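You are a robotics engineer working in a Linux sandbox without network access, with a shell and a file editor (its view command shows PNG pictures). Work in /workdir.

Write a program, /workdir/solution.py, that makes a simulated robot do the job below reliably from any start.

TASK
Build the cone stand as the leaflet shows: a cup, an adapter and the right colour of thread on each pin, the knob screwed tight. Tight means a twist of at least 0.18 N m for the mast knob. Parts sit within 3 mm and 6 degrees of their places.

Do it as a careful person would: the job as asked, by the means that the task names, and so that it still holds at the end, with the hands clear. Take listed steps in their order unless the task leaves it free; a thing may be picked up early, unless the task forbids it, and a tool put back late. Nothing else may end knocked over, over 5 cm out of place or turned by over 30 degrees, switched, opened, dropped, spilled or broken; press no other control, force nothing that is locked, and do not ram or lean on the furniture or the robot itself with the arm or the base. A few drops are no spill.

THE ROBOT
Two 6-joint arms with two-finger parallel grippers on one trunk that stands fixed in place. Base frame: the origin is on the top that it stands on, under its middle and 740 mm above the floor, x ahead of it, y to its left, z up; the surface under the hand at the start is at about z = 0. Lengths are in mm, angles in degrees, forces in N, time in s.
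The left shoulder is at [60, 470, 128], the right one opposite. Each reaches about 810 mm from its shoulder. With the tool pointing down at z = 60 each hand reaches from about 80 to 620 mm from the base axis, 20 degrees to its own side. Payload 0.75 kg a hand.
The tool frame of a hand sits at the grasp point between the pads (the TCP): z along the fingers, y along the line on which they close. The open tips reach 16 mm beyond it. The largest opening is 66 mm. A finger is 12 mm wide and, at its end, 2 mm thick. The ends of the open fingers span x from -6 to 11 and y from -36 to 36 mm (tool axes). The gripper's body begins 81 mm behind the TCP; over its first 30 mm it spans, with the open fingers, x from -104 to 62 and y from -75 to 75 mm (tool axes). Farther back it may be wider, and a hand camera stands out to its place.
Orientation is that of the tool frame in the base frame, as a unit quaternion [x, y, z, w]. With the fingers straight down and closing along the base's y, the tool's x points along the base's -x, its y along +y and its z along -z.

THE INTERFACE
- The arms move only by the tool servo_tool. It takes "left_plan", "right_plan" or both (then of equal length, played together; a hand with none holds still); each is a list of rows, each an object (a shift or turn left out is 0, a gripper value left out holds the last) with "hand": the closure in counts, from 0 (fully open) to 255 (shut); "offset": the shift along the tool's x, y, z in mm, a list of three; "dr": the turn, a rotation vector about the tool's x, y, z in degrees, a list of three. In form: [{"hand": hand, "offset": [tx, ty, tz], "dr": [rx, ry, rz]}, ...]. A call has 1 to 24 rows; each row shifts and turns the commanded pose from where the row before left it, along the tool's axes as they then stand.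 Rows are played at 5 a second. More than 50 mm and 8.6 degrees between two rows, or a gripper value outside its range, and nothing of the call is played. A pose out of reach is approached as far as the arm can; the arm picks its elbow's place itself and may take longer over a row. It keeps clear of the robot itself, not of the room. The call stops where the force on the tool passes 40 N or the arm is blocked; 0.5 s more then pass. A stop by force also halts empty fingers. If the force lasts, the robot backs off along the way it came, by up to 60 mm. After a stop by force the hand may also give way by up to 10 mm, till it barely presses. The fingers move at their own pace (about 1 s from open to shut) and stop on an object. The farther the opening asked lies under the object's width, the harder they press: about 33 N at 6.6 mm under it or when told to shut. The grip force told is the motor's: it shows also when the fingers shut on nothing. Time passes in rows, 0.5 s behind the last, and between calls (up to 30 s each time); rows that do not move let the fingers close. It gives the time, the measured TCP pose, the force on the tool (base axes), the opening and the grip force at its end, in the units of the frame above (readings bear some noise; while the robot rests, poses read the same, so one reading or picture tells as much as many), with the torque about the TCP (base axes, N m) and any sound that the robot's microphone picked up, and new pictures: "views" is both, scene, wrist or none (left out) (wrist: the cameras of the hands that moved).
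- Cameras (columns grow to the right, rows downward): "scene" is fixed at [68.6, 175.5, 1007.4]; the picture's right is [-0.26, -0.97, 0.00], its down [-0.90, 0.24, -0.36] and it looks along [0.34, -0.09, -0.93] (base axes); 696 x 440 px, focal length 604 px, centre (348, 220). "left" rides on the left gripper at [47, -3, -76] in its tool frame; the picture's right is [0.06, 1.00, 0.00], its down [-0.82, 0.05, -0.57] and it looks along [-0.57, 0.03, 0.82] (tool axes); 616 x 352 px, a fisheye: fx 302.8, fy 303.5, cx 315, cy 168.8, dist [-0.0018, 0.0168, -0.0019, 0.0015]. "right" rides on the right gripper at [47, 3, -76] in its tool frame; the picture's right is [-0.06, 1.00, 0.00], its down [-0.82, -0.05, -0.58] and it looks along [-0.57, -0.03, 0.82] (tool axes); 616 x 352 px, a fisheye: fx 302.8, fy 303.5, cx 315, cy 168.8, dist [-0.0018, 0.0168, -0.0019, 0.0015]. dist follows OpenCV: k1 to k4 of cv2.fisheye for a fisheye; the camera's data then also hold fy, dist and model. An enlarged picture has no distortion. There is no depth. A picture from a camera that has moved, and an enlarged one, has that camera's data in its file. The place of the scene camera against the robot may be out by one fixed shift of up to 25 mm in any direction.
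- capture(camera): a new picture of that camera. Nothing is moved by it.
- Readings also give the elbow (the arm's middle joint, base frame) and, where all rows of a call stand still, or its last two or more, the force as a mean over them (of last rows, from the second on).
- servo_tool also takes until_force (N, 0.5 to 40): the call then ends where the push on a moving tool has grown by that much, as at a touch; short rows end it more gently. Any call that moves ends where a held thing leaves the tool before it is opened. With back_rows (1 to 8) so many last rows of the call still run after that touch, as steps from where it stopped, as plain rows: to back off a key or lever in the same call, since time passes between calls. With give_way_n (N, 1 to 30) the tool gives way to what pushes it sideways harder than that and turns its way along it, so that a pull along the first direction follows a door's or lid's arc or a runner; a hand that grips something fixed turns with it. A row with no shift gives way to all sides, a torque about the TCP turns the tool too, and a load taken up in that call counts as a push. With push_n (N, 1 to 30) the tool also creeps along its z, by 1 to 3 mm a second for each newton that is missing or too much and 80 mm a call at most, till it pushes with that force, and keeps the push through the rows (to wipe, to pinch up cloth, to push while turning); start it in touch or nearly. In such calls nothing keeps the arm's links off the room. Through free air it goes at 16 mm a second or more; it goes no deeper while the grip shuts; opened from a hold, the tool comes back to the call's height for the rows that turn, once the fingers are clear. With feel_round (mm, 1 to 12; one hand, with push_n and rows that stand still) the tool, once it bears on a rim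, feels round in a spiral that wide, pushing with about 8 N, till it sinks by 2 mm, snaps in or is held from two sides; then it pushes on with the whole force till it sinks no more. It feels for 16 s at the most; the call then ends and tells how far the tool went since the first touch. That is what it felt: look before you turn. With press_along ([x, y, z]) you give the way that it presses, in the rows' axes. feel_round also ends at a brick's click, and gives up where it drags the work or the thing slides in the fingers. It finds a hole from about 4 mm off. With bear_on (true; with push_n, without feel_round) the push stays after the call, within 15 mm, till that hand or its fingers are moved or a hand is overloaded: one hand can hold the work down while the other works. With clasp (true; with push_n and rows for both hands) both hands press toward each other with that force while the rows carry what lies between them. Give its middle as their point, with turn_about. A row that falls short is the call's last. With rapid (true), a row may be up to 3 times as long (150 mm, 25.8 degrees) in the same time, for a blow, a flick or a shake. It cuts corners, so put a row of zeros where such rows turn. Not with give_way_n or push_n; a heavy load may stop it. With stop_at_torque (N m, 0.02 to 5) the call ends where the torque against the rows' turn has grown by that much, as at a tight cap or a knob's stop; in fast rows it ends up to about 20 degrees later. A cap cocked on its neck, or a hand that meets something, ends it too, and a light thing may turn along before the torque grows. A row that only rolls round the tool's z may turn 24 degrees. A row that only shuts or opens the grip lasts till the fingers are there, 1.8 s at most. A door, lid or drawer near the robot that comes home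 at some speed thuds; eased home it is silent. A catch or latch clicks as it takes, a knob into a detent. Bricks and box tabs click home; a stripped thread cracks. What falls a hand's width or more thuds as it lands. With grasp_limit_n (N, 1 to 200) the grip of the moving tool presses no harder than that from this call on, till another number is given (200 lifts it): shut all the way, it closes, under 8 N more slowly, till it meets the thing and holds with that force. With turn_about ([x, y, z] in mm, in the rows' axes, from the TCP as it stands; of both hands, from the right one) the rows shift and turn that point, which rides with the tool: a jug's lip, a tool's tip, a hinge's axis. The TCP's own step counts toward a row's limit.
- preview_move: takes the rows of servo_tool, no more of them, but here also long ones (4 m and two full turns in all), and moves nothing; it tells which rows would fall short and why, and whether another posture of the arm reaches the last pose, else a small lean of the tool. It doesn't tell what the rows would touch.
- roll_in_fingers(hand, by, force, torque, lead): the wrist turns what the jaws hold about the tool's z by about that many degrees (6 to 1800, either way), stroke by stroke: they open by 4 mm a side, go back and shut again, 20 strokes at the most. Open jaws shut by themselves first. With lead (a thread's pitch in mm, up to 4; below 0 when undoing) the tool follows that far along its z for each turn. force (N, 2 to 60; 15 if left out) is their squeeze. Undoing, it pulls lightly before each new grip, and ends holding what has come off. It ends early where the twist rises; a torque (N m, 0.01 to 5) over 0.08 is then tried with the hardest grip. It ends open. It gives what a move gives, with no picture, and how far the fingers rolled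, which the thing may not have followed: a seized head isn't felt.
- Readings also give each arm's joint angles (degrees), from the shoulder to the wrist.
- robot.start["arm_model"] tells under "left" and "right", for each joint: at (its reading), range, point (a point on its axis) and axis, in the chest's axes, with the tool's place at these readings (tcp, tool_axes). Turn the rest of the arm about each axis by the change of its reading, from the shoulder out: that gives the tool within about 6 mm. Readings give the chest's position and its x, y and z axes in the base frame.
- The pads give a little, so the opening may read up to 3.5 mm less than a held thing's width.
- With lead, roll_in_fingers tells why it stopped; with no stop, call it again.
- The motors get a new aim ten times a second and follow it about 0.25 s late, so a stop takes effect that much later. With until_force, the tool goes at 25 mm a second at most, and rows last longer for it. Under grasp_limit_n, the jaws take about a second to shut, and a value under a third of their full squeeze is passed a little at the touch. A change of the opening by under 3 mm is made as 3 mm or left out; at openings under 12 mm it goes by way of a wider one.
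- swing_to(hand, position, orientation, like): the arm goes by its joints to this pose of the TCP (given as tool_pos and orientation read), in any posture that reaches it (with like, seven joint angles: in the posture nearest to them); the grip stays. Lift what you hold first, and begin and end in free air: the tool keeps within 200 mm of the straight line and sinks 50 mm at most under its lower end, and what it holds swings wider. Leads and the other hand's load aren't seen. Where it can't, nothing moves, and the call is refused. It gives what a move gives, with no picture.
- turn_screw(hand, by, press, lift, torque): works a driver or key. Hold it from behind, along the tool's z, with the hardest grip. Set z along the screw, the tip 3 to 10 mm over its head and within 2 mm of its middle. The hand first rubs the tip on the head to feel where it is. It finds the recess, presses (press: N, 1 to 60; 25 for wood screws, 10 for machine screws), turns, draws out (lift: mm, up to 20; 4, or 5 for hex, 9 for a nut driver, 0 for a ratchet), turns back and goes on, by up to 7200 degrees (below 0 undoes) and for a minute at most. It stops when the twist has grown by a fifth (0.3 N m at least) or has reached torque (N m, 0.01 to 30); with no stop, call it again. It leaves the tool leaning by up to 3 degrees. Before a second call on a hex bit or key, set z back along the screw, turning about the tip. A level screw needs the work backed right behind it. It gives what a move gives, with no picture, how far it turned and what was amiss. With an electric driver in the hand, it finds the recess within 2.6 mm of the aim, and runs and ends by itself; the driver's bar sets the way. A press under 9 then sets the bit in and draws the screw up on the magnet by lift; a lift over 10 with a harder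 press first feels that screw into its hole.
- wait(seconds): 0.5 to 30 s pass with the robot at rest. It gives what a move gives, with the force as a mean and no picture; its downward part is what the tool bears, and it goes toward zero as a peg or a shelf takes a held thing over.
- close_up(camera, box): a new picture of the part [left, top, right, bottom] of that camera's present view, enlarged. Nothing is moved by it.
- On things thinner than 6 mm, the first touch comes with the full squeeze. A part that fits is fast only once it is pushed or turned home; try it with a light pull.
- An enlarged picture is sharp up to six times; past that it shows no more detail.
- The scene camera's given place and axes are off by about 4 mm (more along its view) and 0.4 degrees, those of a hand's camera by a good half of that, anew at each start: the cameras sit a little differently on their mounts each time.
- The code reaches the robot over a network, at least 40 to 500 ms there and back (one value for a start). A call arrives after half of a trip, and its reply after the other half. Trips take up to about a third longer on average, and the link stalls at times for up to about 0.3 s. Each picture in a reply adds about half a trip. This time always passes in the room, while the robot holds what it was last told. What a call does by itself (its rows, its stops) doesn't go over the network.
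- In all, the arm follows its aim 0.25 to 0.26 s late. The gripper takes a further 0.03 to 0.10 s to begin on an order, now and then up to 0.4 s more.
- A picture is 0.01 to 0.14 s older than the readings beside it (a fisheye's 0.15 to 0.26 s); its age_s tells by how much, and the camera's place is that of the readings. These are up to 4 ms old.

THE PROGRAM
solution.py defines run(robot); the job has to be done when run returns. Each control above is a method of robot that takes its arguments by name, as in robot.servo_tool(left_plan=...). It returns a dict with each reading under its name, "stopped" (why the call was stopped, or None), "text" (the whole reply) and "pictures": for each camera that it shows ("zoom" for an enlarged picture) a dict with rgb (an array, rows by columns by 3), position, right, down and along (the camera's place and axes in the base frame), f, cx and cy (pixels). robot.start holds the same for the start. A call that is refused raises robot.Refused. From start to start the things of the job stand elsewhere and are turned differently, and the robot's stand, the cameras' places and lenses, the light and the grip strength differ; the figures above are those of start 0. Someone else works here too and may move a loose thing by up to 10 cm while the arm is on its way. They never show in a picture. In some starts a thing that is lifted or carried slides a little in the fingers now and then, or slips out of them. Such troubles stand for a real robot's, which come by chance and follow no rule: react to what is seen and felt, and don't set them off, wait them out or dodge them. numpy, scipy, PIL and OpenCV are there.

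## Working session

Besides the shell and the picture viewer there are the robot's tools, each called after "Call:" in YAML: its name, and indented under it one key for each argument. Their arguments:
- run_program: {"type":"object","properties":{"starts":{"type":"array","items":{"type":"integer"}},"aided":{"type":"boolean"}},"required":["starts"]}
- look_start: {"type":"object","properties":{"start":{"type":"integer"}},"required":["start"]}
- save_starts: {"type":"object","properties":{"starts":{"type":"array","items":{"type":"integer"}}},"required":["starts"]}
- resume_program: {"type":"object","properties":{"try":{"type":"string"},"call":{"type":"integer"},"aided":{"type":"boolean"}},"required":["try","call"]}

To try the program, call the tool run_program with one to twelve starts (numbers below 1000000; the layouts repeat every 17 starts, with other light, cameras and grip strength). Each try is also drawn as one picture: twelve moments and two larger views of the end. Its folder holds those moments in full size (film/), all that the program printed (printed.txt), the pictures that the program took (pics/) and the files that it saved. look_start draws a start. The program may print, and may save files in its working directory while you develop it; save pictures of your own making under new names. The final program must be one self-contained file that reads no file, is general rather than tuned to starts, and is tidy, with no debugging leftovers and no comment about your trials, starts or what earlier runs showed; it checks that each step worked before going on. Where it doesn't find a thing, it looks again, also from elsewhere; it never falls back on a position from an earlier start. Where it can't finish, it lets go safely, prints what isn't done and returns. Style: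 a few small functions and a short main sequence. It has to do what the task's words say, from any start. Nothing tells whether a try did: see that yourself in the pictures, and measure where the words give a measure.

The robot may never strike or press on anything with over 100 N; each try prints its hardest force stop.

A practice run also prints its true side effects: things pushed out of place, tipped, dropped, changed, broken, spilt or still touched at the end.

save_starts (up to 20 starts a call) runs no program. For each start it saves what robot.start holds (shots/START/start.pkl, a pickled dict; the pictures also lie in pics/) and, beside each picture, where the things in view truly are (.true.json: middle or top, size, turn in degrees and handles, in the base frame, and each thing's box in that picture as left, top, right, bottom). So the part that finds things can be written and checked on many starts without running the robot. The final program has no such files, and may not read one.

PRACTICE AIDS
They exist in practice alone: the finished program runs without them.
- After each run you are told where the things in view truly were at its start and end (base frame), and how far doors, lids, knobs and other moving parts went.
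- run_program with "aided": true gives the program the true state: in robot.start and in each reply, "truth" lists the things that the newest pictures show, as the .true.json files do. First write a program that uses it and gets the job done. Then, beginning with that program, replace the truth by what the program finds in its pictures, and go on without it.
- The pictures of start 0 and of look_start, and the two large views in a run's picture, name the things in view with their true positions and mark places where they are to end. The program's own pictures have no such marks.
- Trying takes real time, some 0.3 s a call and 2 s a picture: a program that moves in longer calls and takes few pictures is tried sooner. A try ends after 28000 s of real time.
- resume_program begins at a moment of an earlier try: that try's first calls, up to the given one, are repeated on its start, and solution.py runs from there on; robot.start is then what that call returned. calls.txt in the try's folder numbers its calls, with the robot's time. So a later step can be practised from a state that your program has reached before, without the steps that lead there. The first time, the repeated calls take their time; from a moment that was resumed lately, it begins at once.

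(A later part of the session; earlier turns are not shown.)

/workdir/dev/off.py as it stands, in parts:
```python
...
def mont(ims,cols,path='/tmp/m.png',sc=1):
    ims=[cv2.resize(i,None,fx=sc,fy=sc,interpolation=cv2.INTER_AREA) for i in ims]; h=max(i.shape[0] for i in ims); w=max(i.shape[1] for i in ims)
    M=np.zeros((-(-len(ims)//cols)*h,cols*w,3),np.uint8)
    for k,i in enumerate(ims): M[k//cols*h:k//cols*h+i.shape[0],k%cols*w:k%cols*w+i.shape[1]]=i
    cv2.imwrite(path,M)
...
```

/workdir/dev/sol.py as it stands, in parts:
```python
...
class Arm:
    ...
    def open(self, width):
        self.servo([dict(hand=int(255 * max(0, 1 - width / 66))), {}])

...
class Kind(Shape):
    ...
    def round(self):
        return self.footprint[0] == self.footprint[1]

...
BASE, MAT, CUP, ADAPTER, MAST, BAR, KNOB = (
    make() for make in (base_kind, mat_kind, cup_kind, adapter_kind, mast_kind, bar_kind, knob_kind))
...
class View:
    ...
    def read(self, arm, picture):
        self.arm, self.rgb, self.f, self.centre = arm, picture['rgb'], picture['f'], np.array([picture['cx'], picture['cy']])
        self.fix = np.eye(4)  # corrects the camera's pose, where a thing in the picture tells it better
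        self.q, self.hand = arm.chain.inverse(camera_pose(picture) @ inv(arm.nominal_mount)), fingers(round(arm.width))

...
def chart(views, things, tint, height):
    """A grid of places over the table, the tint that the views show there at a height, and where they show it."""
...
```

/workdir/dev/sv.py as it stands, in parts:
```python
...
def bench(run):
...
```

View /tmp/m.png

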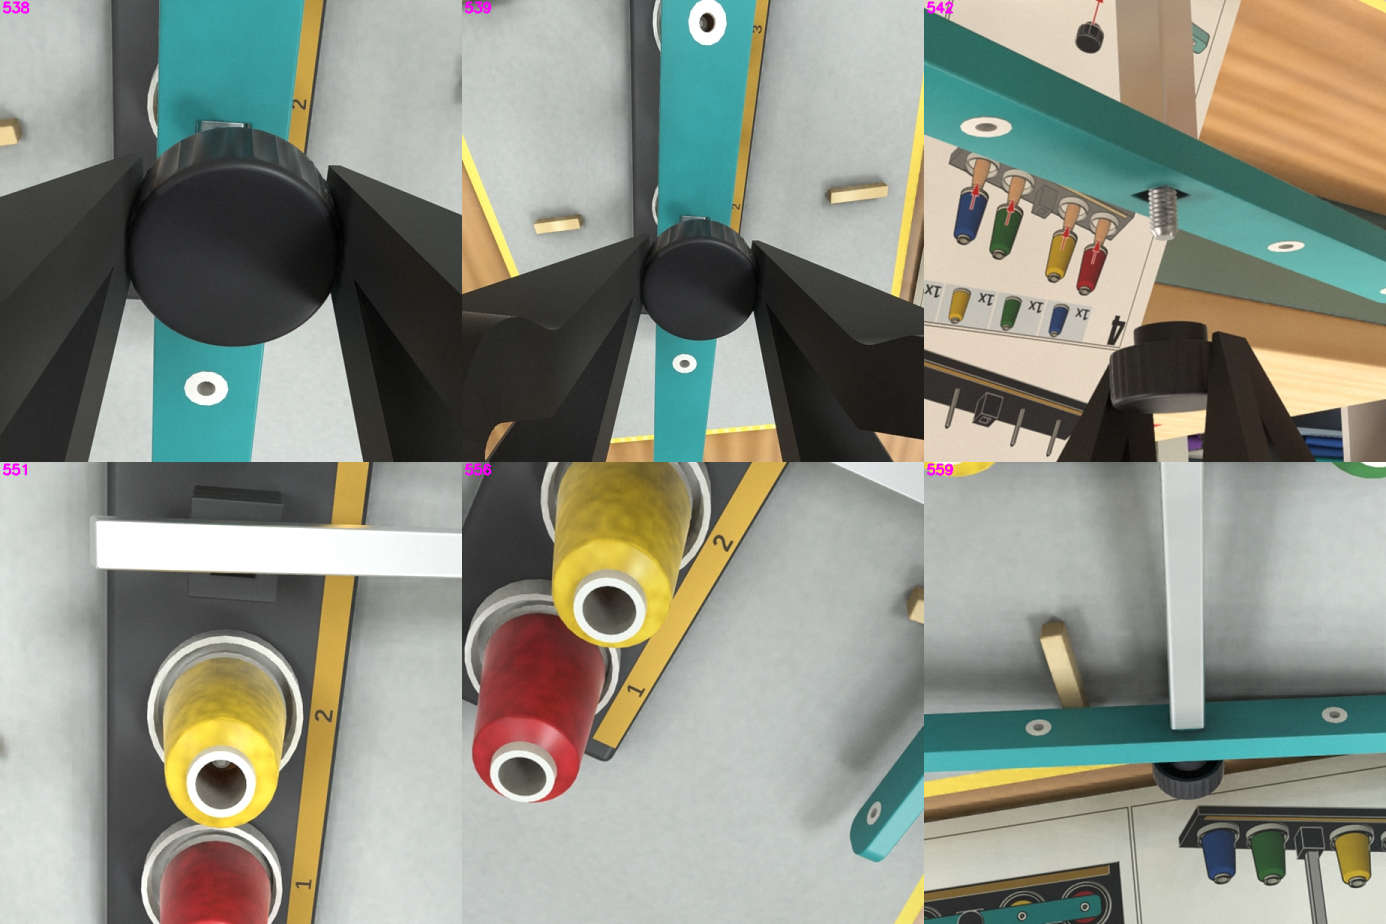

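```bash
cd /workdir/dev; cat > t53.py <<'E'
from off import *
L=read(f'/workdir/runs/{sys.argv[1]}/rec.pkl')
for n,k,r in L:
    if r and int(sys.argv[2])<=r.get('n',0)<=int(sys.argv[3]):
        print('---',r['n'],n,{a:(b if a not in('left_plan','right_plan') else [ {x:np.round(y,1).tolist() for x,y in row.items()} for row in b]) for a,b in k.items()}); print(r['text'][:1400] if n!='close_up' else '')
E
python t53.py 032_start142 547 550; cat ../runs/032_start142/printed.txt | head -20; ls ../runs/032_start142/film
```

```text
--- 547 servo_tool {'left_plan': [{'offset': [-0.7, 1.0, 6.2], 'dr': [0.6, 0.4, 0.0]}, {'offset': [-0.2, 0.3, 2.0], 'dr': [0.2, 0.1, 0.0]}, {'offset': [-0.2, 0.3, 2.0], 'dr': [0.2, 0.1, 0.0]}, {'offset': [-0.2, 0.3, 2.0], 'dr': [0.2, 0.1, 0.0]}, {'offset': [-0.1, 0.2, 1.1], 'dr': [0.1, 0.1, 0.0]}, {'offset': [-0.1, 0.1, 0.5], 'dr': [0.1, 0.0, 0.0]}, {'offset': [0.0, 0.0, 0.0], 'dr': [-0.0, -0.0, -0.0]}, {'offset': [0.0, 0.0, 0.0], 'dr': [-0.0, -0.0, -0.0]}, {'offset': [0.6, -0.8, -5.0], 'dr': [-0.5, -0.4, -0.0]}]}
time: 964.8
left_tool_pos: [376.2, 131.8, 225.9]
left_orientation: [0.777, 0.629, 0.003, 0.002]
left_contact_force: [-0.7, 2.0, -2.9]
left_ft_torque: [-0.13, -0.22, 0.0]
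left_grip_width: 24.1
left_finger_force: 18.3
left_joint angles: [47.1, 21.4, 0.0, 60.9, -0.4, 97.5, -55.0]
left_elbow: [171.8, 349.1, 386.0]
right_tool_pos: [267.7, 21.7, 270.7]
right_orientation: [-0.306, 0.855, 0.172, 0.383]
right_contact_force: [0.7, 1.9, 0.6]
right_ft_torque: [-0.04, 0.0, -0.01]
right_grip_width: 65.8
right_finger_force: 0.0
right_joint angles: [75.8, 7.7, 0.0, 85.6, -33.4, 46.9, 50.6]
right_elbow: [84.0, -373.9, 416.9]
left joints allow a turn about the tool's z of: [120.0, -230.0]
chest position: [-0.1, -0.0, 128.2]
chest axes: [[1.0, 0.0, 0.0], [0.0, 1.0, 0.0], [0.0, 0.0, 1.0]]
--- 548 servo_tool {'left_plan': [{'hand': 123}, {}]}
time: 965.9
left_tool_pos: [376.0, 131.9, 226.0]
left_orientation: [0.777, 0.629, 0.002, 0.002]
left_contact_force: [-1.0, 1.0, -2.2]
left_mean force: [-1.27, 1.47, -2.13]
left_ft_torque: [0.01, -0.03, 0.02]
left_grip_width: 34.1
left_finger_force: 0.1
left_joint angles: [47.1, 21.4, 0.0, 60.9, -0.3, 97.5, -55.1]
left_elbow: [171.8, 349.1, 386.0]
right_tool_pos: [267.7, 21.7, 270.7]
right_orientation: [-0.306, 0.855, 0.172, 0.383]
right_contact_force: [0.4, 1.0, 0.2]
right_mean force: [0.43, 1.26, 0.21]
right_ft_torque: [-0.01, 0.03, -0.04]
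right_grip_width: 65.8
right_finger_force: 0.0
right_joint angles: [75.8, 7.7, 0.0, 85.6, -33.4, 46.9, 50.6]
right_elbow: [84.0, -373.9, 416.9]
left joints allow a turn about the tool's z of: [120.0, -230.0]
chest position: [-0.1, -0.0, 128.2]
chest axes: [[1.0, 0.0, 0.0], [0.0, 1.0, 0.0], [0.0, 0.0, 1.0]]
--- 549 servo_tool {'left_plan': [{'offset': [-1.3, 1.6, -5.9], 'dr': [-0.0, -0.1, -0.1]}, {'offset': [-0.1, 0.3, -13.9], 'dr': [0.0, -0.0, -0.0]}, {'offset': [-0.1, 0.2, -13.9], 'dr': [0.0, -0.0, -0.0]}, {'offset': [-0.1, 0.2, -13.8], 'dr': [0.0, -0.0, -0.0]}, {'offset': [-0.0, 0.1, -7.6], 'dr': [0.0, -0.0, -0.0]}, {'offset': [-0.0, 0.0, -3.5], 'dr': [0.0, -0.0, -0.0]}, {'offset': [0.0, -0.0, 0.0], 'dr': [-0.0, 0.0, -0.0]}, {'offset': [0.0, -0.0, 0.0], 'dr': [-0.0, 0.0, -0.0]}, {'offset': [1.4, -2.0, -3.0], 'dr': [-0.1, -0.1, -0.0]}]}
time: 968.3
left_tool_pos: [376.1, 131.6, 285.1]
left_orientation: [0.777, 0.63, 0.002, -0.002]
left_contact_force: [-3.6, 2.9, -2.6]
left_ft_torque: [0.01, -0.04, 0.01]
left_grip_width: 34.1
left_finger_force: 0.1
left_joint angles: [47.1, 26.3, 0.0, 41.3, -0.3, 112.5, -55.0]
left_elbow: [187.2, 334.0, 371.0]
right_tool_pos: [267.6, 21.6, 270.7]
right_orientation: [-0.306, 0.855, 0.172, 0.383]
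right_contact_force: [0.4, 0.4, 0.4]
right_ft_torque: [-0.01, 0.0, -0.02]
right_grip_width: 65.8
right_finger_force: 0.0
right_joint angles: [75.8, 7.7, 0.0, 85.7, -33.4, 46.9, 50.6]
right_elbow: [84.0, -373.9, 416.9]
left joints allow a turn about the tool's z of: [120.0, -230.0]
chest position: [-0.1, -0.0, 128.2]
chest axes: [[1.0, 0.0, 0.0], [0.0, 1.0, 0.0], [0.0, 0.0, 1.0]]
heard: thud
--- 550 servo_tool {'left_plan': [{'hand': 0}, {}]}
time: 969.6
left_tool_pos: [376.3, 130.8, 285.5]
left_orientation: [0.777, 0.629, 0.001, 0.0]
left_contact_force: [0.2, 0.1, 0.4]
left_mean force: [-0.29, 0.03, -0.42]
left_ft_torque: [0.05, -0.04, 0.01]
left_grip_width: 66.0
left_finger_force: 0.1
left_joint angles: [47.0, 26.3, 0.0, 41.3, -0.2, 112.3, -55.0]
left_elbow: [187.2, 334.0, 371.0]
right_tool_pos: [267.6, 21.5, 270.7]
right_orientation: [-0.306, 0.855, 0.172, 0.383]
right_contact_force: [-0.4, 1.0, 0.6]
right_mean force: [0.36, 0.98, 0.17]
right_ft_torque: [-0.04, -0.05, -0.01]
right_grip_width: 65.8
right_finger_force: 0.2
right_joint angles: [75.8, 7.6, 0.0, 85.7, -33.4, 46.9, 50.6]
right_elbow: [84.0, -373.9, 416.9]
left joints allow a turn about the tool's z of: [120.0, -230.0]
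chest position: [-0.1, -0.0, 128.2]
chest axes: [[1.0, 0.0, 0.0], [0.0, 1.0, 0.0], [0.0, 0.0, 1.0]]
Gave up, as no knob is to be seen. Not done: knob
00_0s.png
01_103s.png
02_280s.png
03_542s.png
04_924s.png
05_1413s.png
06_2153s.png
07_2797s.png
08_3448s.png
09_4029s.png
10_4957s.png
11_5850s.png
```

```bash
cd /workdir/dev; python t53.py 032_start142 542 542 | head -3; cat > ../solution.py <<'E'
import numpy as np, cv2
def run(robot):
    ims=[]
    def pic():
        p=robot.capture(camera='right')['pictures']['right']['rgb']
        ims.append(p)
        z=robot.close_up(camera='right',box=[215,60,415,260])['pictures']['zoom']['rgb']
        cv2.imwrite('probe_%d.png'%len(ims),z[...,::-1])
    pic()
    rows=[{'offset': [-1.3, 1.6, -5.9], 'dr': [-0.0, -0.1, -0.1]}, {'offset': [-0.1, 0.3, -13.9]}, {'offset': [-0.1, 0.2, -13.9]}, {'offset': [-0.1, 0.2, -13.8]}, {'offset': [-0.0, 0.1, -7.6]}]
    for row in rows:
        r=robot.servo_tool(left_plan=[row]); print(r['text'][:300], r.get('heard')); pic()
E
```

```text
--- 542 close_up {'camera': 'right', 'box': [263, 64, 373, 144]}
```

Call:
resume_program:
  try: "032_start142"
  call: 548

```text
start 142: the program ran to its end; ended at 971 s after 17 calls; force stops 0; side effects: none; picture: runs/033_start142/film.png
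truly, at the start (base frame, mm): cone stand base middle [376.0, 137.0, 42.0], turned 79.0 degrees; spool cup middle [487.0, 355.0, 14.0], turned 90.0 degrees; cone adapter middle [322.0, 360.0, 26.0], turned 90.0 degrees; red embroidery cone middle [504.0, -99.0, 41.0], turned -168.0 degrees; spool cup middle [405.0, 355.0, 14.0], turned 90.0 degrees; cone adapter middle [254.0, 360.0, 26.0], turned 90.0 degrees; yellow embroidery cone middle [499.0, -29.0, 41.0], turned -48.0 degrees; spool cup middle [487.0, 435.0, 14.0], turned 90.0 degrees; cone adapter middle [322.0, 430.0, 26.0], turned 90.0 degrees; green embroidery cone middle [351.0, -120.0, 41.0], turned 110.0 degrees; spool cup middle [405.0, 435.0, 14.0], turned 90.0 degrees; cone adapter middle [254.0, 430.0, 26.0], turned 90.0 degrees; blue embroidery cone middle [367.0, -55.0, 41.0], turned 90.0 degrees; square mast middle [267.0, 146.0, 24.0], turned 123.0 degrees; thread guide bar middle [487.0, 150.0, 23.0], turned -90.0 degrees; mast knob middle [235.0, -22.0, 16.0], turned 41.0 degrees
truly, at the end (base frame, mm): cone stand base middle [376.0, 137.0, 42.0], turned 79.0 degrees; spool cup middle [367.0, 86.0, 27.0], turned -176.0 degrees; cone adapter middle [354.0, 25.0, 42.0], turned -78.0 degrees; red embroidery cone middle [355.0, 24.0, 57.0], turned -149.0 degrees; spool cup middle [354.0, 25.0, 27.0], turned 4.0 degrees; cone adapter middle [387.0, 188.0, 42.0], turned 83.0 degrees; yellow embroidery cone middle [366.0, 85.0, 57.0], turned -60.0 degrees; spool cup middle [386.0, 188.0, 27.0], turned -41.0 degrees; cone adapter middle [366.0, 85.0, 42.0], turned 98.0 degrees; green embroidery cone middle [388.0, 187.0, 57.0], turned 175.0 degrees; spool cup middle [398.0, 249.0, 27.0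], turned -41.0 degrees; cone adapter middle [398.0, 248.0, 42.0], turned 127.0 degrees; blue embroidery cone middle [399.0, 248.0, 57.0], turned 110.0 degrees; square mast middle [422.0, 129.0, 48.0], turned 178.0 degrees; thread guide bar middle [500.0, 112.0, 27.0], turned -102.0 degrees; mast knob middle [515.0, 109.0, 23.0], turned 89.0 degrees
time: 966.9
left_tool_pos: [376.4, 131.5, 230.8]
left_orientation: [0.777, 0.629, 0.003, 0.0]
left_contact_force: [-2.5, 3.0, -3.1]
left_ft_torque: [-0.01, -0.02, 0.02]
left_grip_width: 34.1
left_finger_force: 0.0
left_joint angles: [47.1, 21.8, 0.0, 59.3, -0.3, 98.8, -55.1]
left_elbow: [173.9, 347. None
time: 967.8
left_tool_pos: [376.7, 131.0, 244.6]
left_orientation: [0.777, 0.629, 0.003, 0.0]
left_contact_force: [-3.8, 2.7, -3.2]
left_ft_torque: [-0.02, -0.04, 0.01]
left_grip_width: 34.1
left_finger_force: 0.2
left_joint angles: [47.1, 22.6, 0.0, 55.4, -0.3, 102.0, -55.0]
left_elbow: [176.3, 345 None
time: 968.8
left_tool_pos: [376.4, 131.3, 259.0]
left_orientation: [0.777, 0.629, 0.002, 0.001]
left_contact_force: [-3.2, 2.9, -2.8]
left_ft_torque: [-0.03, -0.03, 0.01]
left_grip_width: 34.1
left_finger_force: 0.0
left_joint angles: [47.1, 23.4, 0.0, 51.4, -0.3, 105.2, -55.0]
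left_elbow: [178.0, 3 None
time: 969.7
left_tool_pos: [376.9, 131.0, 273.8]
left_orientation: [0.777, 0.63, 0.002, 0.001]
left_contact_force: [-3.7, 3.8, -3.1]
left_ft_torque: [-0.03, -0.02, 0.01]
left_grip_width: 34.1
left_finger_force: 0.0
left_joint angles: [47.1, 24.8, 0.0, 46.1, -0.3, 108.9, -55.0]
left_elbow: [182.9, 33 thud
time: 970.6
left_tool_pos: [376.8, 131.2, 281.8]
left_orientation: [0.777, 0.63, 0.002, 0.003]
left_contact_force: [-4.0, 3.7, -2.2]
left_ft_torque: [0.04, -0.05, 0.03]
left_grip_width: 34.1
left_finger_force: 0.0
left_joint angles: [47.0, 25.6, 0.0, 43.2, -0.3, 111.0, -55.0]
left_elbow: [185.1, 335 None
```

```bash
cd /workdir/dev; ls ../runs/033_start142; python - <<'E'
import cv2,numpy as np
ims=[cv2.imread(f'/workdir/runs/033_start142/probe_{i}.png') for i in range(1,7)]
cv2.imwrite('/tmp/m.png',np.vstack([np.hstack(ims[:3]),np.hstack(ims[3:])])); print(ims[0].shape)
E
```

```text
calls.txt
film
film.png
pics
printed.txt
probe_1.png
probe_2.png
probe_3.png
probe_4.png
probe_5.png
probe_6.png
solution.py
(616, 616, 3)
```

View /tmp/m.png

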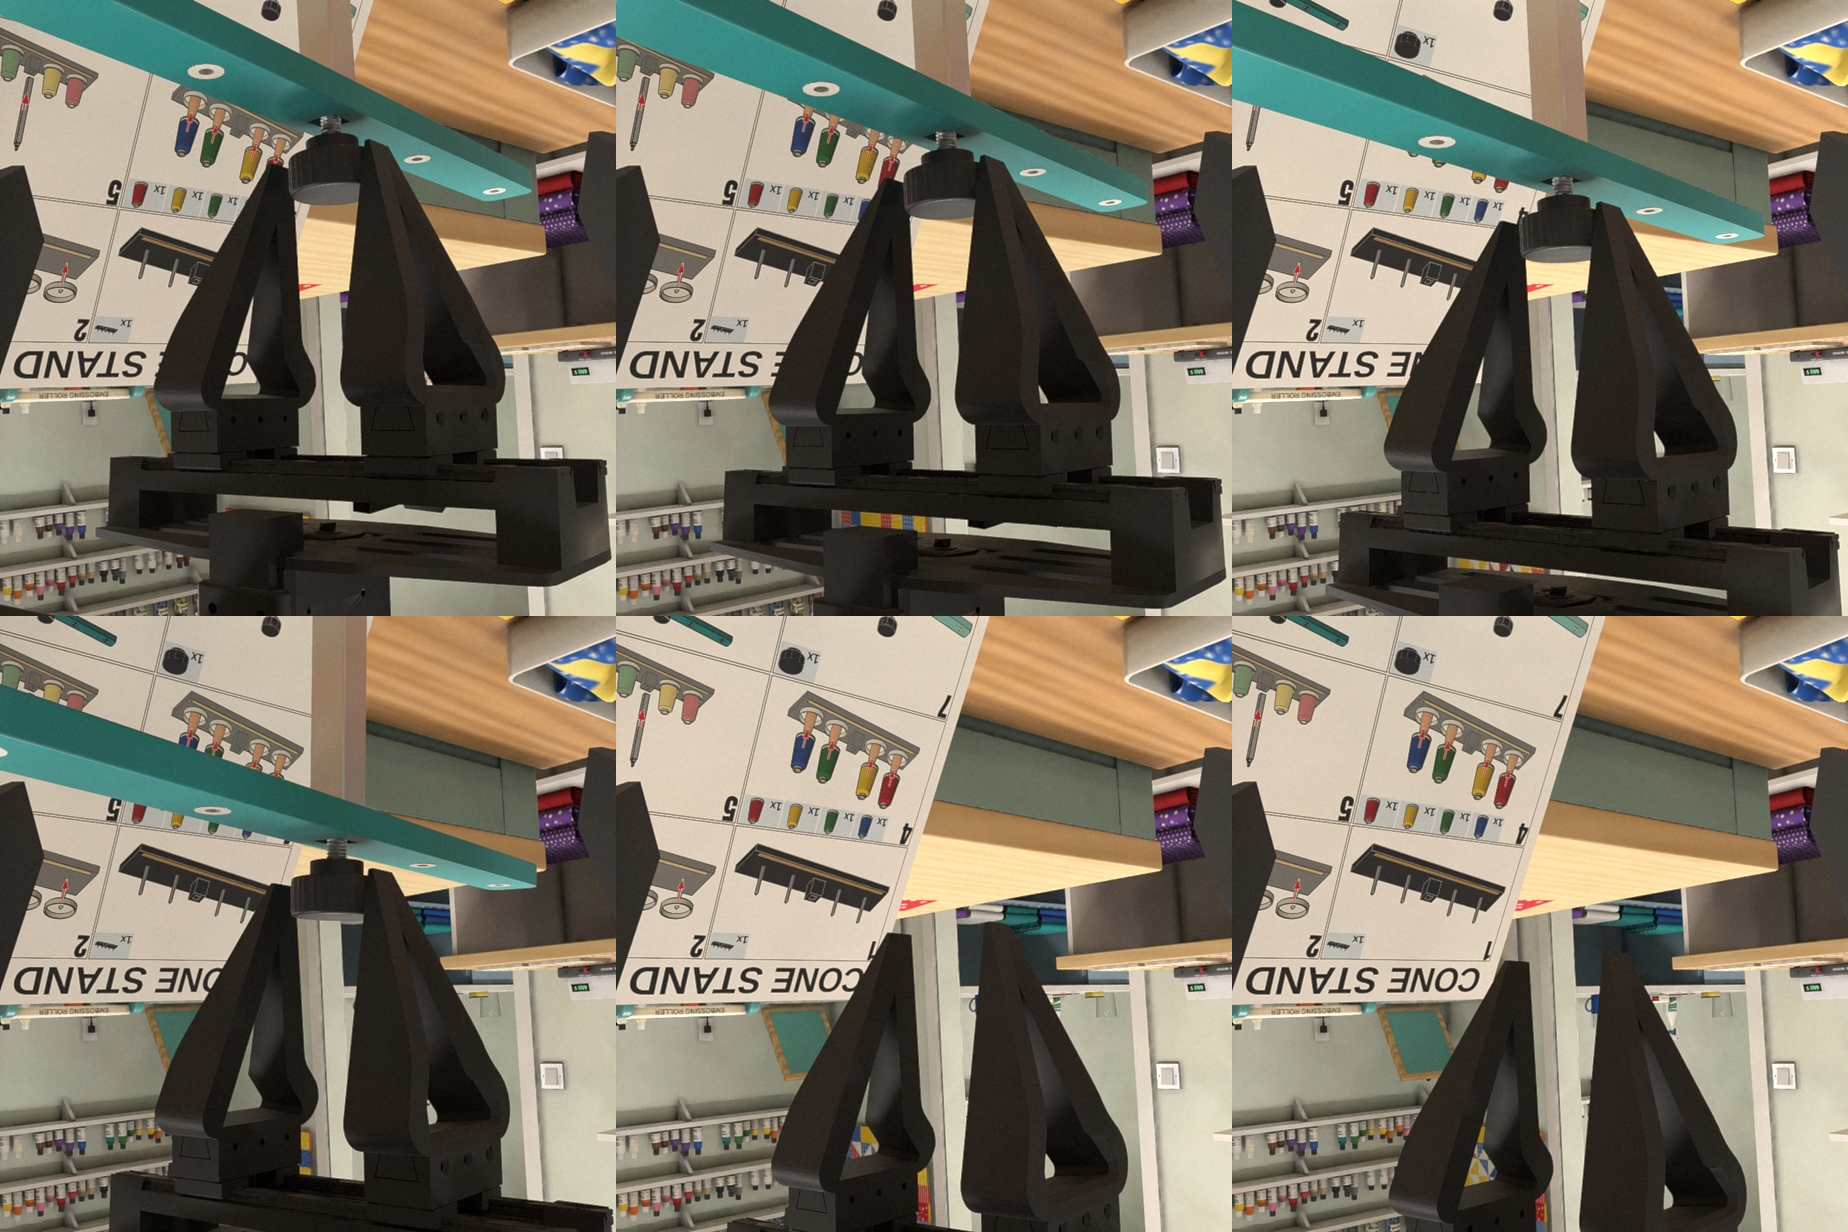

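```bash
cd /workdir/dev; python - <<'E'
s=open('/workdir/solution.py').read()
s=s.replace("    rows=[","    robot.servo_tool(left_plan=[dict(hand=0),{}]); pic()\n    rows=[").replace("for row in rows:","for row in rows[:4]:").replace("r['text'][:300]","r['left_tool_pos']")
open('/workdir/solution.py','w').write(s)
E
grep -n "TROUBLE\|stopped\|refound\|found\|calibrated\|snap" ../runs/032_start150/log.txt | cut -c1-220 | head -50; grep "detect kind=cup" ../runs/032_start150/log.txt | cut -c1-200
```

```text
3:33 calibrated side=left score=0.95 errors=[ 0.02  0.04 -0.76  0.25  0.54  0.01 -0.01 -0.64  0.01 -1.43  1.31 -5.27  0.39 -0.85 -2.63  0.15  0.06  0.09] base=[375.46 153.96   8.     0.     0.   -89.44]
6:56 calibrated side=right score=0.91 errors=[13.8   2.22 -1.15  0.16  0.1   0.15  0.94 -0.04  0.08 -1.86  3.    0.1   1.58 -1.89  1.21  0.08 -0.25  0.02] base=[375.46 153.96   8.     0.     0.   -89.44]
31:56 found kind=bar middle=[485.51 155.1   22.48] z=[ 0.02 -0.    1.  ]
32:56 found kind=mast middle=[265.49 149.9   23.44] z=[ 0.01 -1.    0.  ]
33:56 found kind=cup middle=[483.65 360.19  13.26] z=[-0.01 -0.    1.  ]
34:56 found kind=cup middle=[482.43 439.36  14.34] z=[-0.   -0.01  1.  ]
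35:56 found kind=cup middle=[400.72 439.02  13.88] z=[-0.01 -0.01  1.  ]
36:56 found kind=red cone middle=[ 490.95 -160.04   41.66] z=[-0.  0.  1.]
37:56 found kind=yellow cone middle=[487.5  -54.15  42.02] z=[-0. -0.  1.]
38:56 found kind=green cone middle=[ 373.74 -164.37   41.86] z=[-0.  0.  1.]
39:56 found kind=blue cone middle=[367.41 -51.33  42.11] z=[-0.01 -0.01  1.  ]
40:56 found kind=adapter middle=[318.46 363.43  25.14] z=[-0.  0.  1.]
41:56 found kind=adapter middle=[250.28 362.81  24.95] z=[-0.  0.  1.]
42:56 found kind=adapter middle=[249.84 432.7   25.82] z=[ 0.   -0.01  1.  ]
43:56 found kind=adapter middle=[317.75 433.35  25.73] z=[-0.01 -0.    1.  ]
44:56 found kind=knob middle=[190.73  47.64  11.97] z=[-1.   -0.08  0.04]
45:56 snap fitted=0
57:85 snap fitted=1
69:108 snap fitted=2
81:134 snap fitted=3
124:164 refound kind=cup middle=[375.45 205.6   26.44] z=[-0.  0.  1.]
136:188 snap fitted=4
148:211 snap fitted=5
160:240 snap fitted=6
172:263 snap fitted=7
185:294 snap fitted=8
202:342 snap fitted=9
214:365 snap fitted=10
231:411 snap fitted=11
243:437 snap fitted=12
259:476 snap fitted=13
274:521 snap fitted=14
314:670   [servo_tool stopped: stopped in row 20 (left hand): the torque grew by the amount asked; the commanded pose is now the measured one]
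56 detect kind=cup place=[485.  444.   16.5] score=0.71 middle=[482.43 439.36  14.34] z=[-0.   -0.01  1.  ] clear=0.51
56 detect kind=cup place=[344.  402.   16.5] score=0.13 middle=[340.86 403.38  10.26] z=[-0.04  0.13  0.99] clear=-3.97
56 detect kind=cup place=[281.  402.   16.5] score=0.17 middle=[281.   393.15  16.64] z=[0.06 0.07 1.  ] clear=0.83
56 detect kind=cup place=[422.  402.   16.5] score=0.23 middle=[427.33 400.03   9.79] z=[0.1  0.04 0.99] clear=-3.98
56 detect kind=cup place=[398.  447.   16.5] score=0.69 middle=[400.72 439.02  13.88] z=[-0.01 -0.01  1.  ] clear=-0.05
56 detect kind=cup place=[506.    6.   16.5] score=0.15 middle=[500.83   2.32  11.99] z=[ 0.06 -0.    1.  ] clear=-2.92
56 detect kind=cup place=[482.  375.   16.5] score=0.89 middle=[483.65 360.19  13.26] z=[-0.01 -0.    1.  ] clear=-0.48
56 detect kind=cup place=[446.  306.   16.5] score=0.07 middle=[437.67 300.27  14.61] z=[0.   0.01 1.  ] clear=0.71
56 detect kind=cup place=[344.  402.   16.5] score=0.15 middle=[341.27 403.57  10.24] z=[-0.04  0.12  0.99] clear=-3.93
56 detect kind=cup place=[281.  402.   16.5] score=0.16 middle=[280.97 393.23  16.45] z=[0.05 0.07 1.  ] clear=0.81
56 detect kind=cup place=[422.  402.   16.5] score=0.23 middle=[427.77 399.29   9.63] z=[0.07 0.08 0.99] clear=-3.87
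56 detect kind=cup place=[506.    6.   16.5] score=0.14 middle=[498.5   -0.05  14.33] z=[ 0.   -0.03  1.  ] clear=-0.06
56 detect kind=cup place=[446.  306.   16.5] score=0.07 middle=[437.67 300.27  14.61] z=[0.   0.01 1.  ] clear=0.71
137 detect kind=cup place=[455.  -99.   16.5] score=0.23 middle=[ 451.56 -100.37   13.72] z=[-0.07  0.06  1.  ] clear=-2.11
137 detect kind=cup place=[278.  390.   16.5] score=0.06 middle=[276.66 388.2   13.26] z=[-0.  0.  1.] clear=-0.34
137 detect kind=cup place=[ 428.  -180.     8.5] score=0.34 middle=[ 425.83 -172.85    3.65] z=[ 0.06 -0.    1.  ] clear=-3.80
137 detect kind=cup place=[428.  -66.   16.5] score=0.24 middle=[425.41 -78.23  14.54] z=[ 0.02 -0.02  1.  ] clear=0.34
137 detect kind=cup place=[344.  336.   16.5] score=0.06 middle=[343.75 340.79  13.8 ] z=[-0.02  0.    1.  ] clear=-0.49
140 detect kind=cup place=[455.  -99.   16.5] score=0.13 middle=[463.95 -98.34  14.28] z=[0.01 0.05 1.  ] clear=-0.40
140 detect kind=cup place=[368.  408.   16.5] score=0.13 middle=[366.9  404.63  13.31] z=[-0.01  0.01  1.  ] clear=-0.46
140 detect kind=cup place=[236.   27.   16.5] score=0.11 middle=[240.43  33.56  13.25] z=[0.03 0.03 1.  ] clear=-1.31
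140 detect kind=cup place=[ 533.  -135.     8.5] score=0.38 middle=[ 526.28 -136.25    5.47] z=[-0.   -0.06  1.  ] clear=-3.96
140 detect kind=cup place=[506.    6.   16.5] score=0.20 middle=[500.19   4.94  12.95] z=[0.07 0.06 1.  ] clear=-2.76
143 detect kind=cup place=[455.  390.   16.5] score=0.08 middle=[456.65 395.21  13.66] z=[-0.01 -0.    1.  ] clear=-0.00
143 detect kind=cup place=[443.  129.   16.5] score=0.16 middle=[440.9  134.93  13.23] z=[-0.01  0.01  1.  ] clear=-0.53
143 detect kind=cup place=[323.  204.   16.5] score=0.06 middle=[336.39 207.28  13.36] z=[-0.    0.01  1.  ] clear=-5.54
143 detect kind=cup place=[440.  171.   16.5] score=0.14 middle=[440.08 176.86  13.64] z=[-0.01  0.01  1.  ] clear=-0.24
146 detect kind=cup place=[449.  -99.   16.5] score=0.27 middle=[456.67 -88.62  13.16] z=[0.02 0.12 0.99] clear=-3.33
146 detect kind=cup place=[269.  405.   16.5] score=0.20 middle=[264.58 400.54  13.78] z=[0.01 0.02 1.  ] clear=-0.41
146 detect kind=cup place=[407.  348.   16.5] score=0.82 middle=[402.17 359.02  12.77] z=[-0.01  0.01  1.  ] clear=-0.99
152 detect kind=cup place=[278.  408.   16.5] score=0.12 middle=[279.77 411.87  12.85] z=[-0.03 -0.01  1.  ] clear=-1.49
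152 detect kind=cup place=[ 524.  -186.     8.5] score=0.50 middle=[ 523.71 -187.95    6.01] z=[-0.01  0.03  1.  ] clear=-0.69
152 detect kind=cup place=[509.   -3.   16.5] score=0.38 middle=[501.8   -1.51  11.79] z=[ 0.03 -0.05  1.  ] clear=-3.23
152 detect kind=cup place=[287.  462.   16.5] score=0.18 middle=[288.93 471.8   13.67] z=[-0.    0.04  1.  ] clear=-9.73
152 detect kind=cup place=[455.   15.   16.5] score=0.23 middle=[457.92   7.56  14.85] z=[-0.02  0.01  1.  ] clear=0.89
156 detect kind=cup place=[419.  -93.   16.5] score=0.19 middle=[405.89 -82.    12.25] z=[0.02 0.13 0.99] clear=-3.98
156 detect kind=cup place=[ 524.  -186.     8.5] score=0.50 middle=[ 523.71 -187.95    6.01] z=[-0.01  0.03  1.  ] clear=-0.69
156 detect kind=cup place=[278.  411.   16.5] score=0.13 middle=[279.6  412.59  13.79] z=[-0.  0.  1.] clear=0.04
156 detect kind=cup place=[509.   -3.   16.5] score=0.38 middle=[501.8   -1.51  11.79] z=[ 0.03 -0.05  1.  ] clear=-3.23
156 detect kind=cup place=[455.    9.   16.5] score=0.17 middle=[459.46   4.53  14.38] z=[ 0.01 -0.01  1.  ] clear=0.41
160 detect kind=cup place=[419.  -93.   16.5] score=0.19 middle=[405.89 -82.    12.25] z=[0.02 0.13 0.99] clear=-3.98
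160 detect kind=cup place=[278.  408.   16.5] score=0.12 middle=[279.77 411.87  12.85] z=[-0.03 -0.01  1.  ] clear=-1.49
160 detect kind=cup place=[ 524.  -186.     8.5] score=0.50 middle=[ 523.71 -187.95    6.01] z=[-0.01  0.03  1.  ] clear=-0.69
160 detect kind=cup place=[509.   -3.   16.5] score=0.38 middle=[501.8   -1.51  11.79] z=[ 0.03 -0.05  1.  ] clear=-3.23
160 detect kind=cup place=[455.    9.   16.5] score=0.17 middle=[459.46   4.53  14.38] z=[ 0.01 -0.01  1.  ] clear=0.41
160 detect kind=cup place=[377. 204.  38.] score=0.97 middle=[375.45 205.6   26.44] z=[-0.  0.  1.] clear=-0.98
```

Call:
resume_program:
  try: "032_start142"
  call: 548

```text
start 142: the program ran to its end; ended at 971 s after 17 calls; force stops 0; side effects: none; picture: runs/034_start142/film.png
truly, at the start (base frame, mm): cone stand base middle [376.0, 137.0, 42.0], turned 79.0 degrees; spool cup middle [487.0, 355.0, 14.0], turned 90.0 degrees; cone adapter middle [322.0, 360.0, 26.0], turned 90.0 degrees; red embroidery cone middle [504.0, -99.0, 41.0], turned -168.0 degrees; spool cup middle [405.0, 355.0, 14.0], turned 90.0 degrees; cone adapter middle [254.0, 360.0, 26.0], turned 90.0 degrees; yellow embroidery cone middle [499.0, -29.0, 41.0], turned -48.0 degrees; spool cup middle [487.0, 435.0, 14.0], turned 90.0 degrees; cone adapter middle [322.0, 430.0, 26.0], turned 90.0 degrees; green embroidery cone middle [351.0, -120.0, 41.0], turned 110.0 degrees; spool cup middle [405.0, 435.0, 14.0], turned 90.0 degrees; cone adapter middle [254.0, 430.0, 26.0], turned 90.0 degrees; blue embroidery cone middle [367.0, -55.0, 41.0], turned 90.0 degrees; square mast middle [267.0, 146.0, 24.0], turned 123.0 degrees; thread guide bar middle [487.0, 150.0,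 23.0], turned -90.0 degrees; mast knob middle [235.0, -22.0, 16.0], turned 41.0 degrees
truly, at the end (base frame, mm): cone stand base middle [376.0, 137.0, 42.0], turned 79.0 degrees; spool cup middle [367.0, 86.0, 27.0], turned -176.0 degrees; red embroidery cone middle [355.0, 24.0, 57.0], turned -149.0 degrees; spool cup middle [354.0, 25.0, 27.0], turned 4.0 degrees; cone adapter middle [387.0, 188.0, 42.0], turned 83.0 degrees; yellow embroidery cone middle [366.0, 85.0, 57.0], turned -60.0 degrees; spool cup middle [386.0, 188.0, 27.0], turned -41.0 degrees; green embroidery cone middle [388.0, 187.0, 57.0], turned 175.0 degrees; spool cup middle [398.0, 249.0, 27.0], turned -41.0 degrees; blue embroidery cone middle [399.0, 248.0, 57.0], turned 110.0 degrees; square mast middle [376.0, 137.0, 115.0], turned -11.0 degrees; thread guide bar middle [376.0, 137.0, 196.0], turned -101.0 degrees; mast knob middle [376.0, 137.0, 214.0], turned 44.0 degrees; cone stand parts board middle [372.0, 150.0, 9.0], turned -90.0 degrees; cone stand leaflet middle [642.0, 150.0, 133.0], turned -90.0 degrees
[376.6, 132.0, 232.5] None
[376.8, 131.8, 245.9] None
[377.5, 131.1, 259.7] None
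[377.6, 131.0, 273.2] None
```

```bash
cd /workdir/dev; ./build.sh; cat sv.py; cat t24.py; cat t48.py; cat build.sh; cat sol.py | head -5
```

```text
"""survey bench: caches the survey views of recorded runs"""
from off import *
import glob,os,re
def short(n):
    n=n.split(); return {'spool':'cup','thread':'bar','square':'mast','mast':'knob'}.get(n[0],{'stand':'base' if n[-1]=='base' else 'mat','adapter':'adapter'}.get(n[1]) if n[0]=='cone' else n[0]+' cone')
def head(run,upto):
    """the first calls of a record"""
    p=f'/tmp/head_{run}_{upto}.pkl'
    if not os.path.exists(p):
        L=[]
        with open(f'/workdir/runs/{run}/rec.pkl','rb') as f:
            while True:
                try: x=pickle.load(f)
                except EOFError: break
                if x[2] and x[2].get('n',0)>upto: break
                L.append(x)
        pickle.dump(L,open(p,'wb'))
    return pickle.load(open(p,'rb'))
def bench(run):
    n=min(int(re.search(r'snap_(\d+)',p)[1]) for p in glob.glob(f'/workdir/runs/{run}/snap_*'))
    L=head(run,n); rb=FakeRobot(L[0][2]); T=Table(rb); S=pickle.load(open(f'/workdir/runs/{run}/snap_{n}.pkl','rb')); V=[]
    for a in T.left,T.right: a.errors=S[a.side]['errors']
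    for name,k,r in L[1:]:
        if name=='close_up':
            v=View.__new__(View); v.read(getattr(T,k['camera']),r['pictures']['zoom']); v.n=r['n']; V.append(v)
        elif r and 'left_tool_pos' in r: T.left.reply.update(r)
    P=dict(S['fixtures']); T.mat,T.base=Thing(MAT,P['mat']),Thing(BASE,P['base']); T.fixtures+=[Thing(FURNITURE,T.mat.pose),T.mat,T.base]
    tr=tab.things(int(run.split('start')[1])%17); b=[t for t in tr if short(t['name'])=='base'][0]
    F=T.base.pose@inv(shift(*b['centre'][:2],8)@turn(Z,b['yaw']))
    return T,V,[(short(t['name']),apply(F,t['centre']),t.get('tilt',0)) for t in tr if short(t['name']) not in('base','mat')],S
RUNS=[r.split('/')[-2] for r in sorted(glob.glob('/workdir/runs/*/snap_40.pkl'))]
if __name__=='__main__':
    for run in RUNS:
        if not run.startswith('025'): continue
        T,V,tr,S=bench(run); things=[Thing(KINDS[n],p) for n,p in S['loose']]; out={}
        for t in things:
            m=min(tr,key=lambda x:norm(x[1]-t.middle))
            for side in 'left','right':
                C=[]
                for v in V:
                    if v.arm.side!=side: continue
                    P=apply(t.pose,t.shape.middle+.6*(t.shape.skin-t.shape.middle)); P=P[v.shows(P,[x for x in things if x is not t]+T.fixtures)]
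                    if len(P)>10: C.append(np.median(v.colours(v.pixels(apply(inv(v.camera),P))[None])[0],0))
                if C: out.setdefault((m[0],side),np.median(C,0))
        print(run[-3:],' '.join('%s/%s%s'%(k[0][:3],k[1][0],tuple(int(x) for x in c)) for k,c in sorted(out.items()) if k[1]=='right' or k[0] in('adapter','cup')).replace(', ',','))
from sv import *
import sol; sol.note=lambda *a,**k: None; sol.note_fit=lambda *a,**k: None
for run in RUNS[int(sys.argv[1])::2]:
    T,V,tr,S=bench(run); t0=time.process_time(); keep=list(T.fixtures),T.base,T.mat
    def cal(s,a):
        s.fixtures,s.base,s.mat=list(keep[0]),keep[1],keep[2]; return V if a is s.left else []
    Table.calibrate=cal
    T.survey(); s=''
    for n,p,tilt in tr:
        m=[t for t in T.loose if t.shape.name==n]
        d=min([norm(t.middle-p) for t in m] or [999])
        if d>3: s+=' %s d=%.0f'%(n,d)
    print(run[-3:],'%.0fs'%(time.process_time()-t0),len(T.loose),s,flush=True)
    pickle.dump([(t.shape.name,t.pose) for t in T.loose],open(f'/tmp/loose_{run}.pkl','wb'))
from off import *
import sol; sol.note=lambda *a,**k: None
def resume(run,n):
    L=[next(iter(__import__("sv").head(run,1)))]; return resumed(FakeRobot(L[0][2]),run,n)
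def _old(run,n):
    L=read(f'/workdir/runs/{run}/rec.pkl'); return resumed(FakeRobot(L[0][2]),run,n)
if __name__=='__main__':
  T=resume('031_start131',221); th=T.find(ADAPTER)
  for v in [157.96,73.31,12.74,38.11,91.74,-33.26],[156.43,72.74,12.88,38.45,91.48,-33.09],[272.02,369.8,20.66,50.68,87.7,-45.28]:
    th.pose=nudged(np.eye(4),np.array(v)); kind=ADAPTER
    places=T.free_places(th,[turn(Z,y)@kind.rests[0] for y in (90,-90)]); print([p[:3,3] for p in places[::2]])
    for arm in T.left,T.right:
        P=Plan(T,arm,th,places,[0],30)
        for tilt in (10,20,35,45,55,70):
          for short in 0,3,6:
            g=kind.grasp(kind.holds[0],tilt,short)
            a=P.stance([th.pose],g,42,30); b=P.stance(places,g,30,30)
            g=kind.grasp(kind.holds[0],-tilt,short)
            c=P.stance([th.pose],g,42,30); d=P.stance(places,g,30,30)
            if tilt>20: print(arm.side,tilt,short,'take %.0f give %.0f | neg take %.0f give %.0f'%(a[0],b[0],c[0],d[0]))
#!/bin/bash
# build.sh [test file]: solution.py = sources + optional dev main
cd /workdir; cat src/*.py > dev/sol.py
if [ -n "$1" ]; then (cat dev/sol.py; echo "import sys; sys.path.insert(0,'/workdir/dev'); from rec import Rec; np.set_printoptions(precision=2,suppress=True,linewidth=170)"; cat $1) > solution.py; else cp dev/sol.py solution.py; fi
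python3 -m py_compile solution.py
"""Builds the cone stand: cups, adapters, thread cones, mast, guide bar and knob, in the leaflet's order.

Lengths are in mm, poses are 4x4 matrices in the base frame, angles are in degrees unless they are joint angles.
"""
import colorsys
```

```bash
cd /workdir/dev; cat > t54.py <<'E'
from sv import *
import sol
ims=[]
for run in sys.argv[1:]:
    T,V,tr,S=bench(run)
    for h in (12,16.5,19):
        g,t,seen=chart(V,T.fixtures[:2],CUP.tint,h)
        im=np.clip((t-np.median(t[seen&(abs(g[...,0]-380)<140)&(abs(g[...,1]-150)<300)]))*2.5+128,0,255).astype(np.uint8)[200:,:170]
        ims.append(cv2.cvtColor(cv2.resize(im,None,fx=2.6,fy=2.6),cv2.COLOR_GRAY2BGR))
mont(ims,3)
E
python t54.py 032_start150 032_start142 032_start131; ls /workdir/runs/*/snap_5?.pkl | wc -l; ls /workdir/runs/*/snap_40.pkl | wc -l; df -h /tmp /workdir | cat
```

```text
12
35
Filesystem      Size  Used Avail Use% Mounted on
/dev/vda        252G   13G   69G  16% /
/dev/vda        252G   13G   69G  16% /
```

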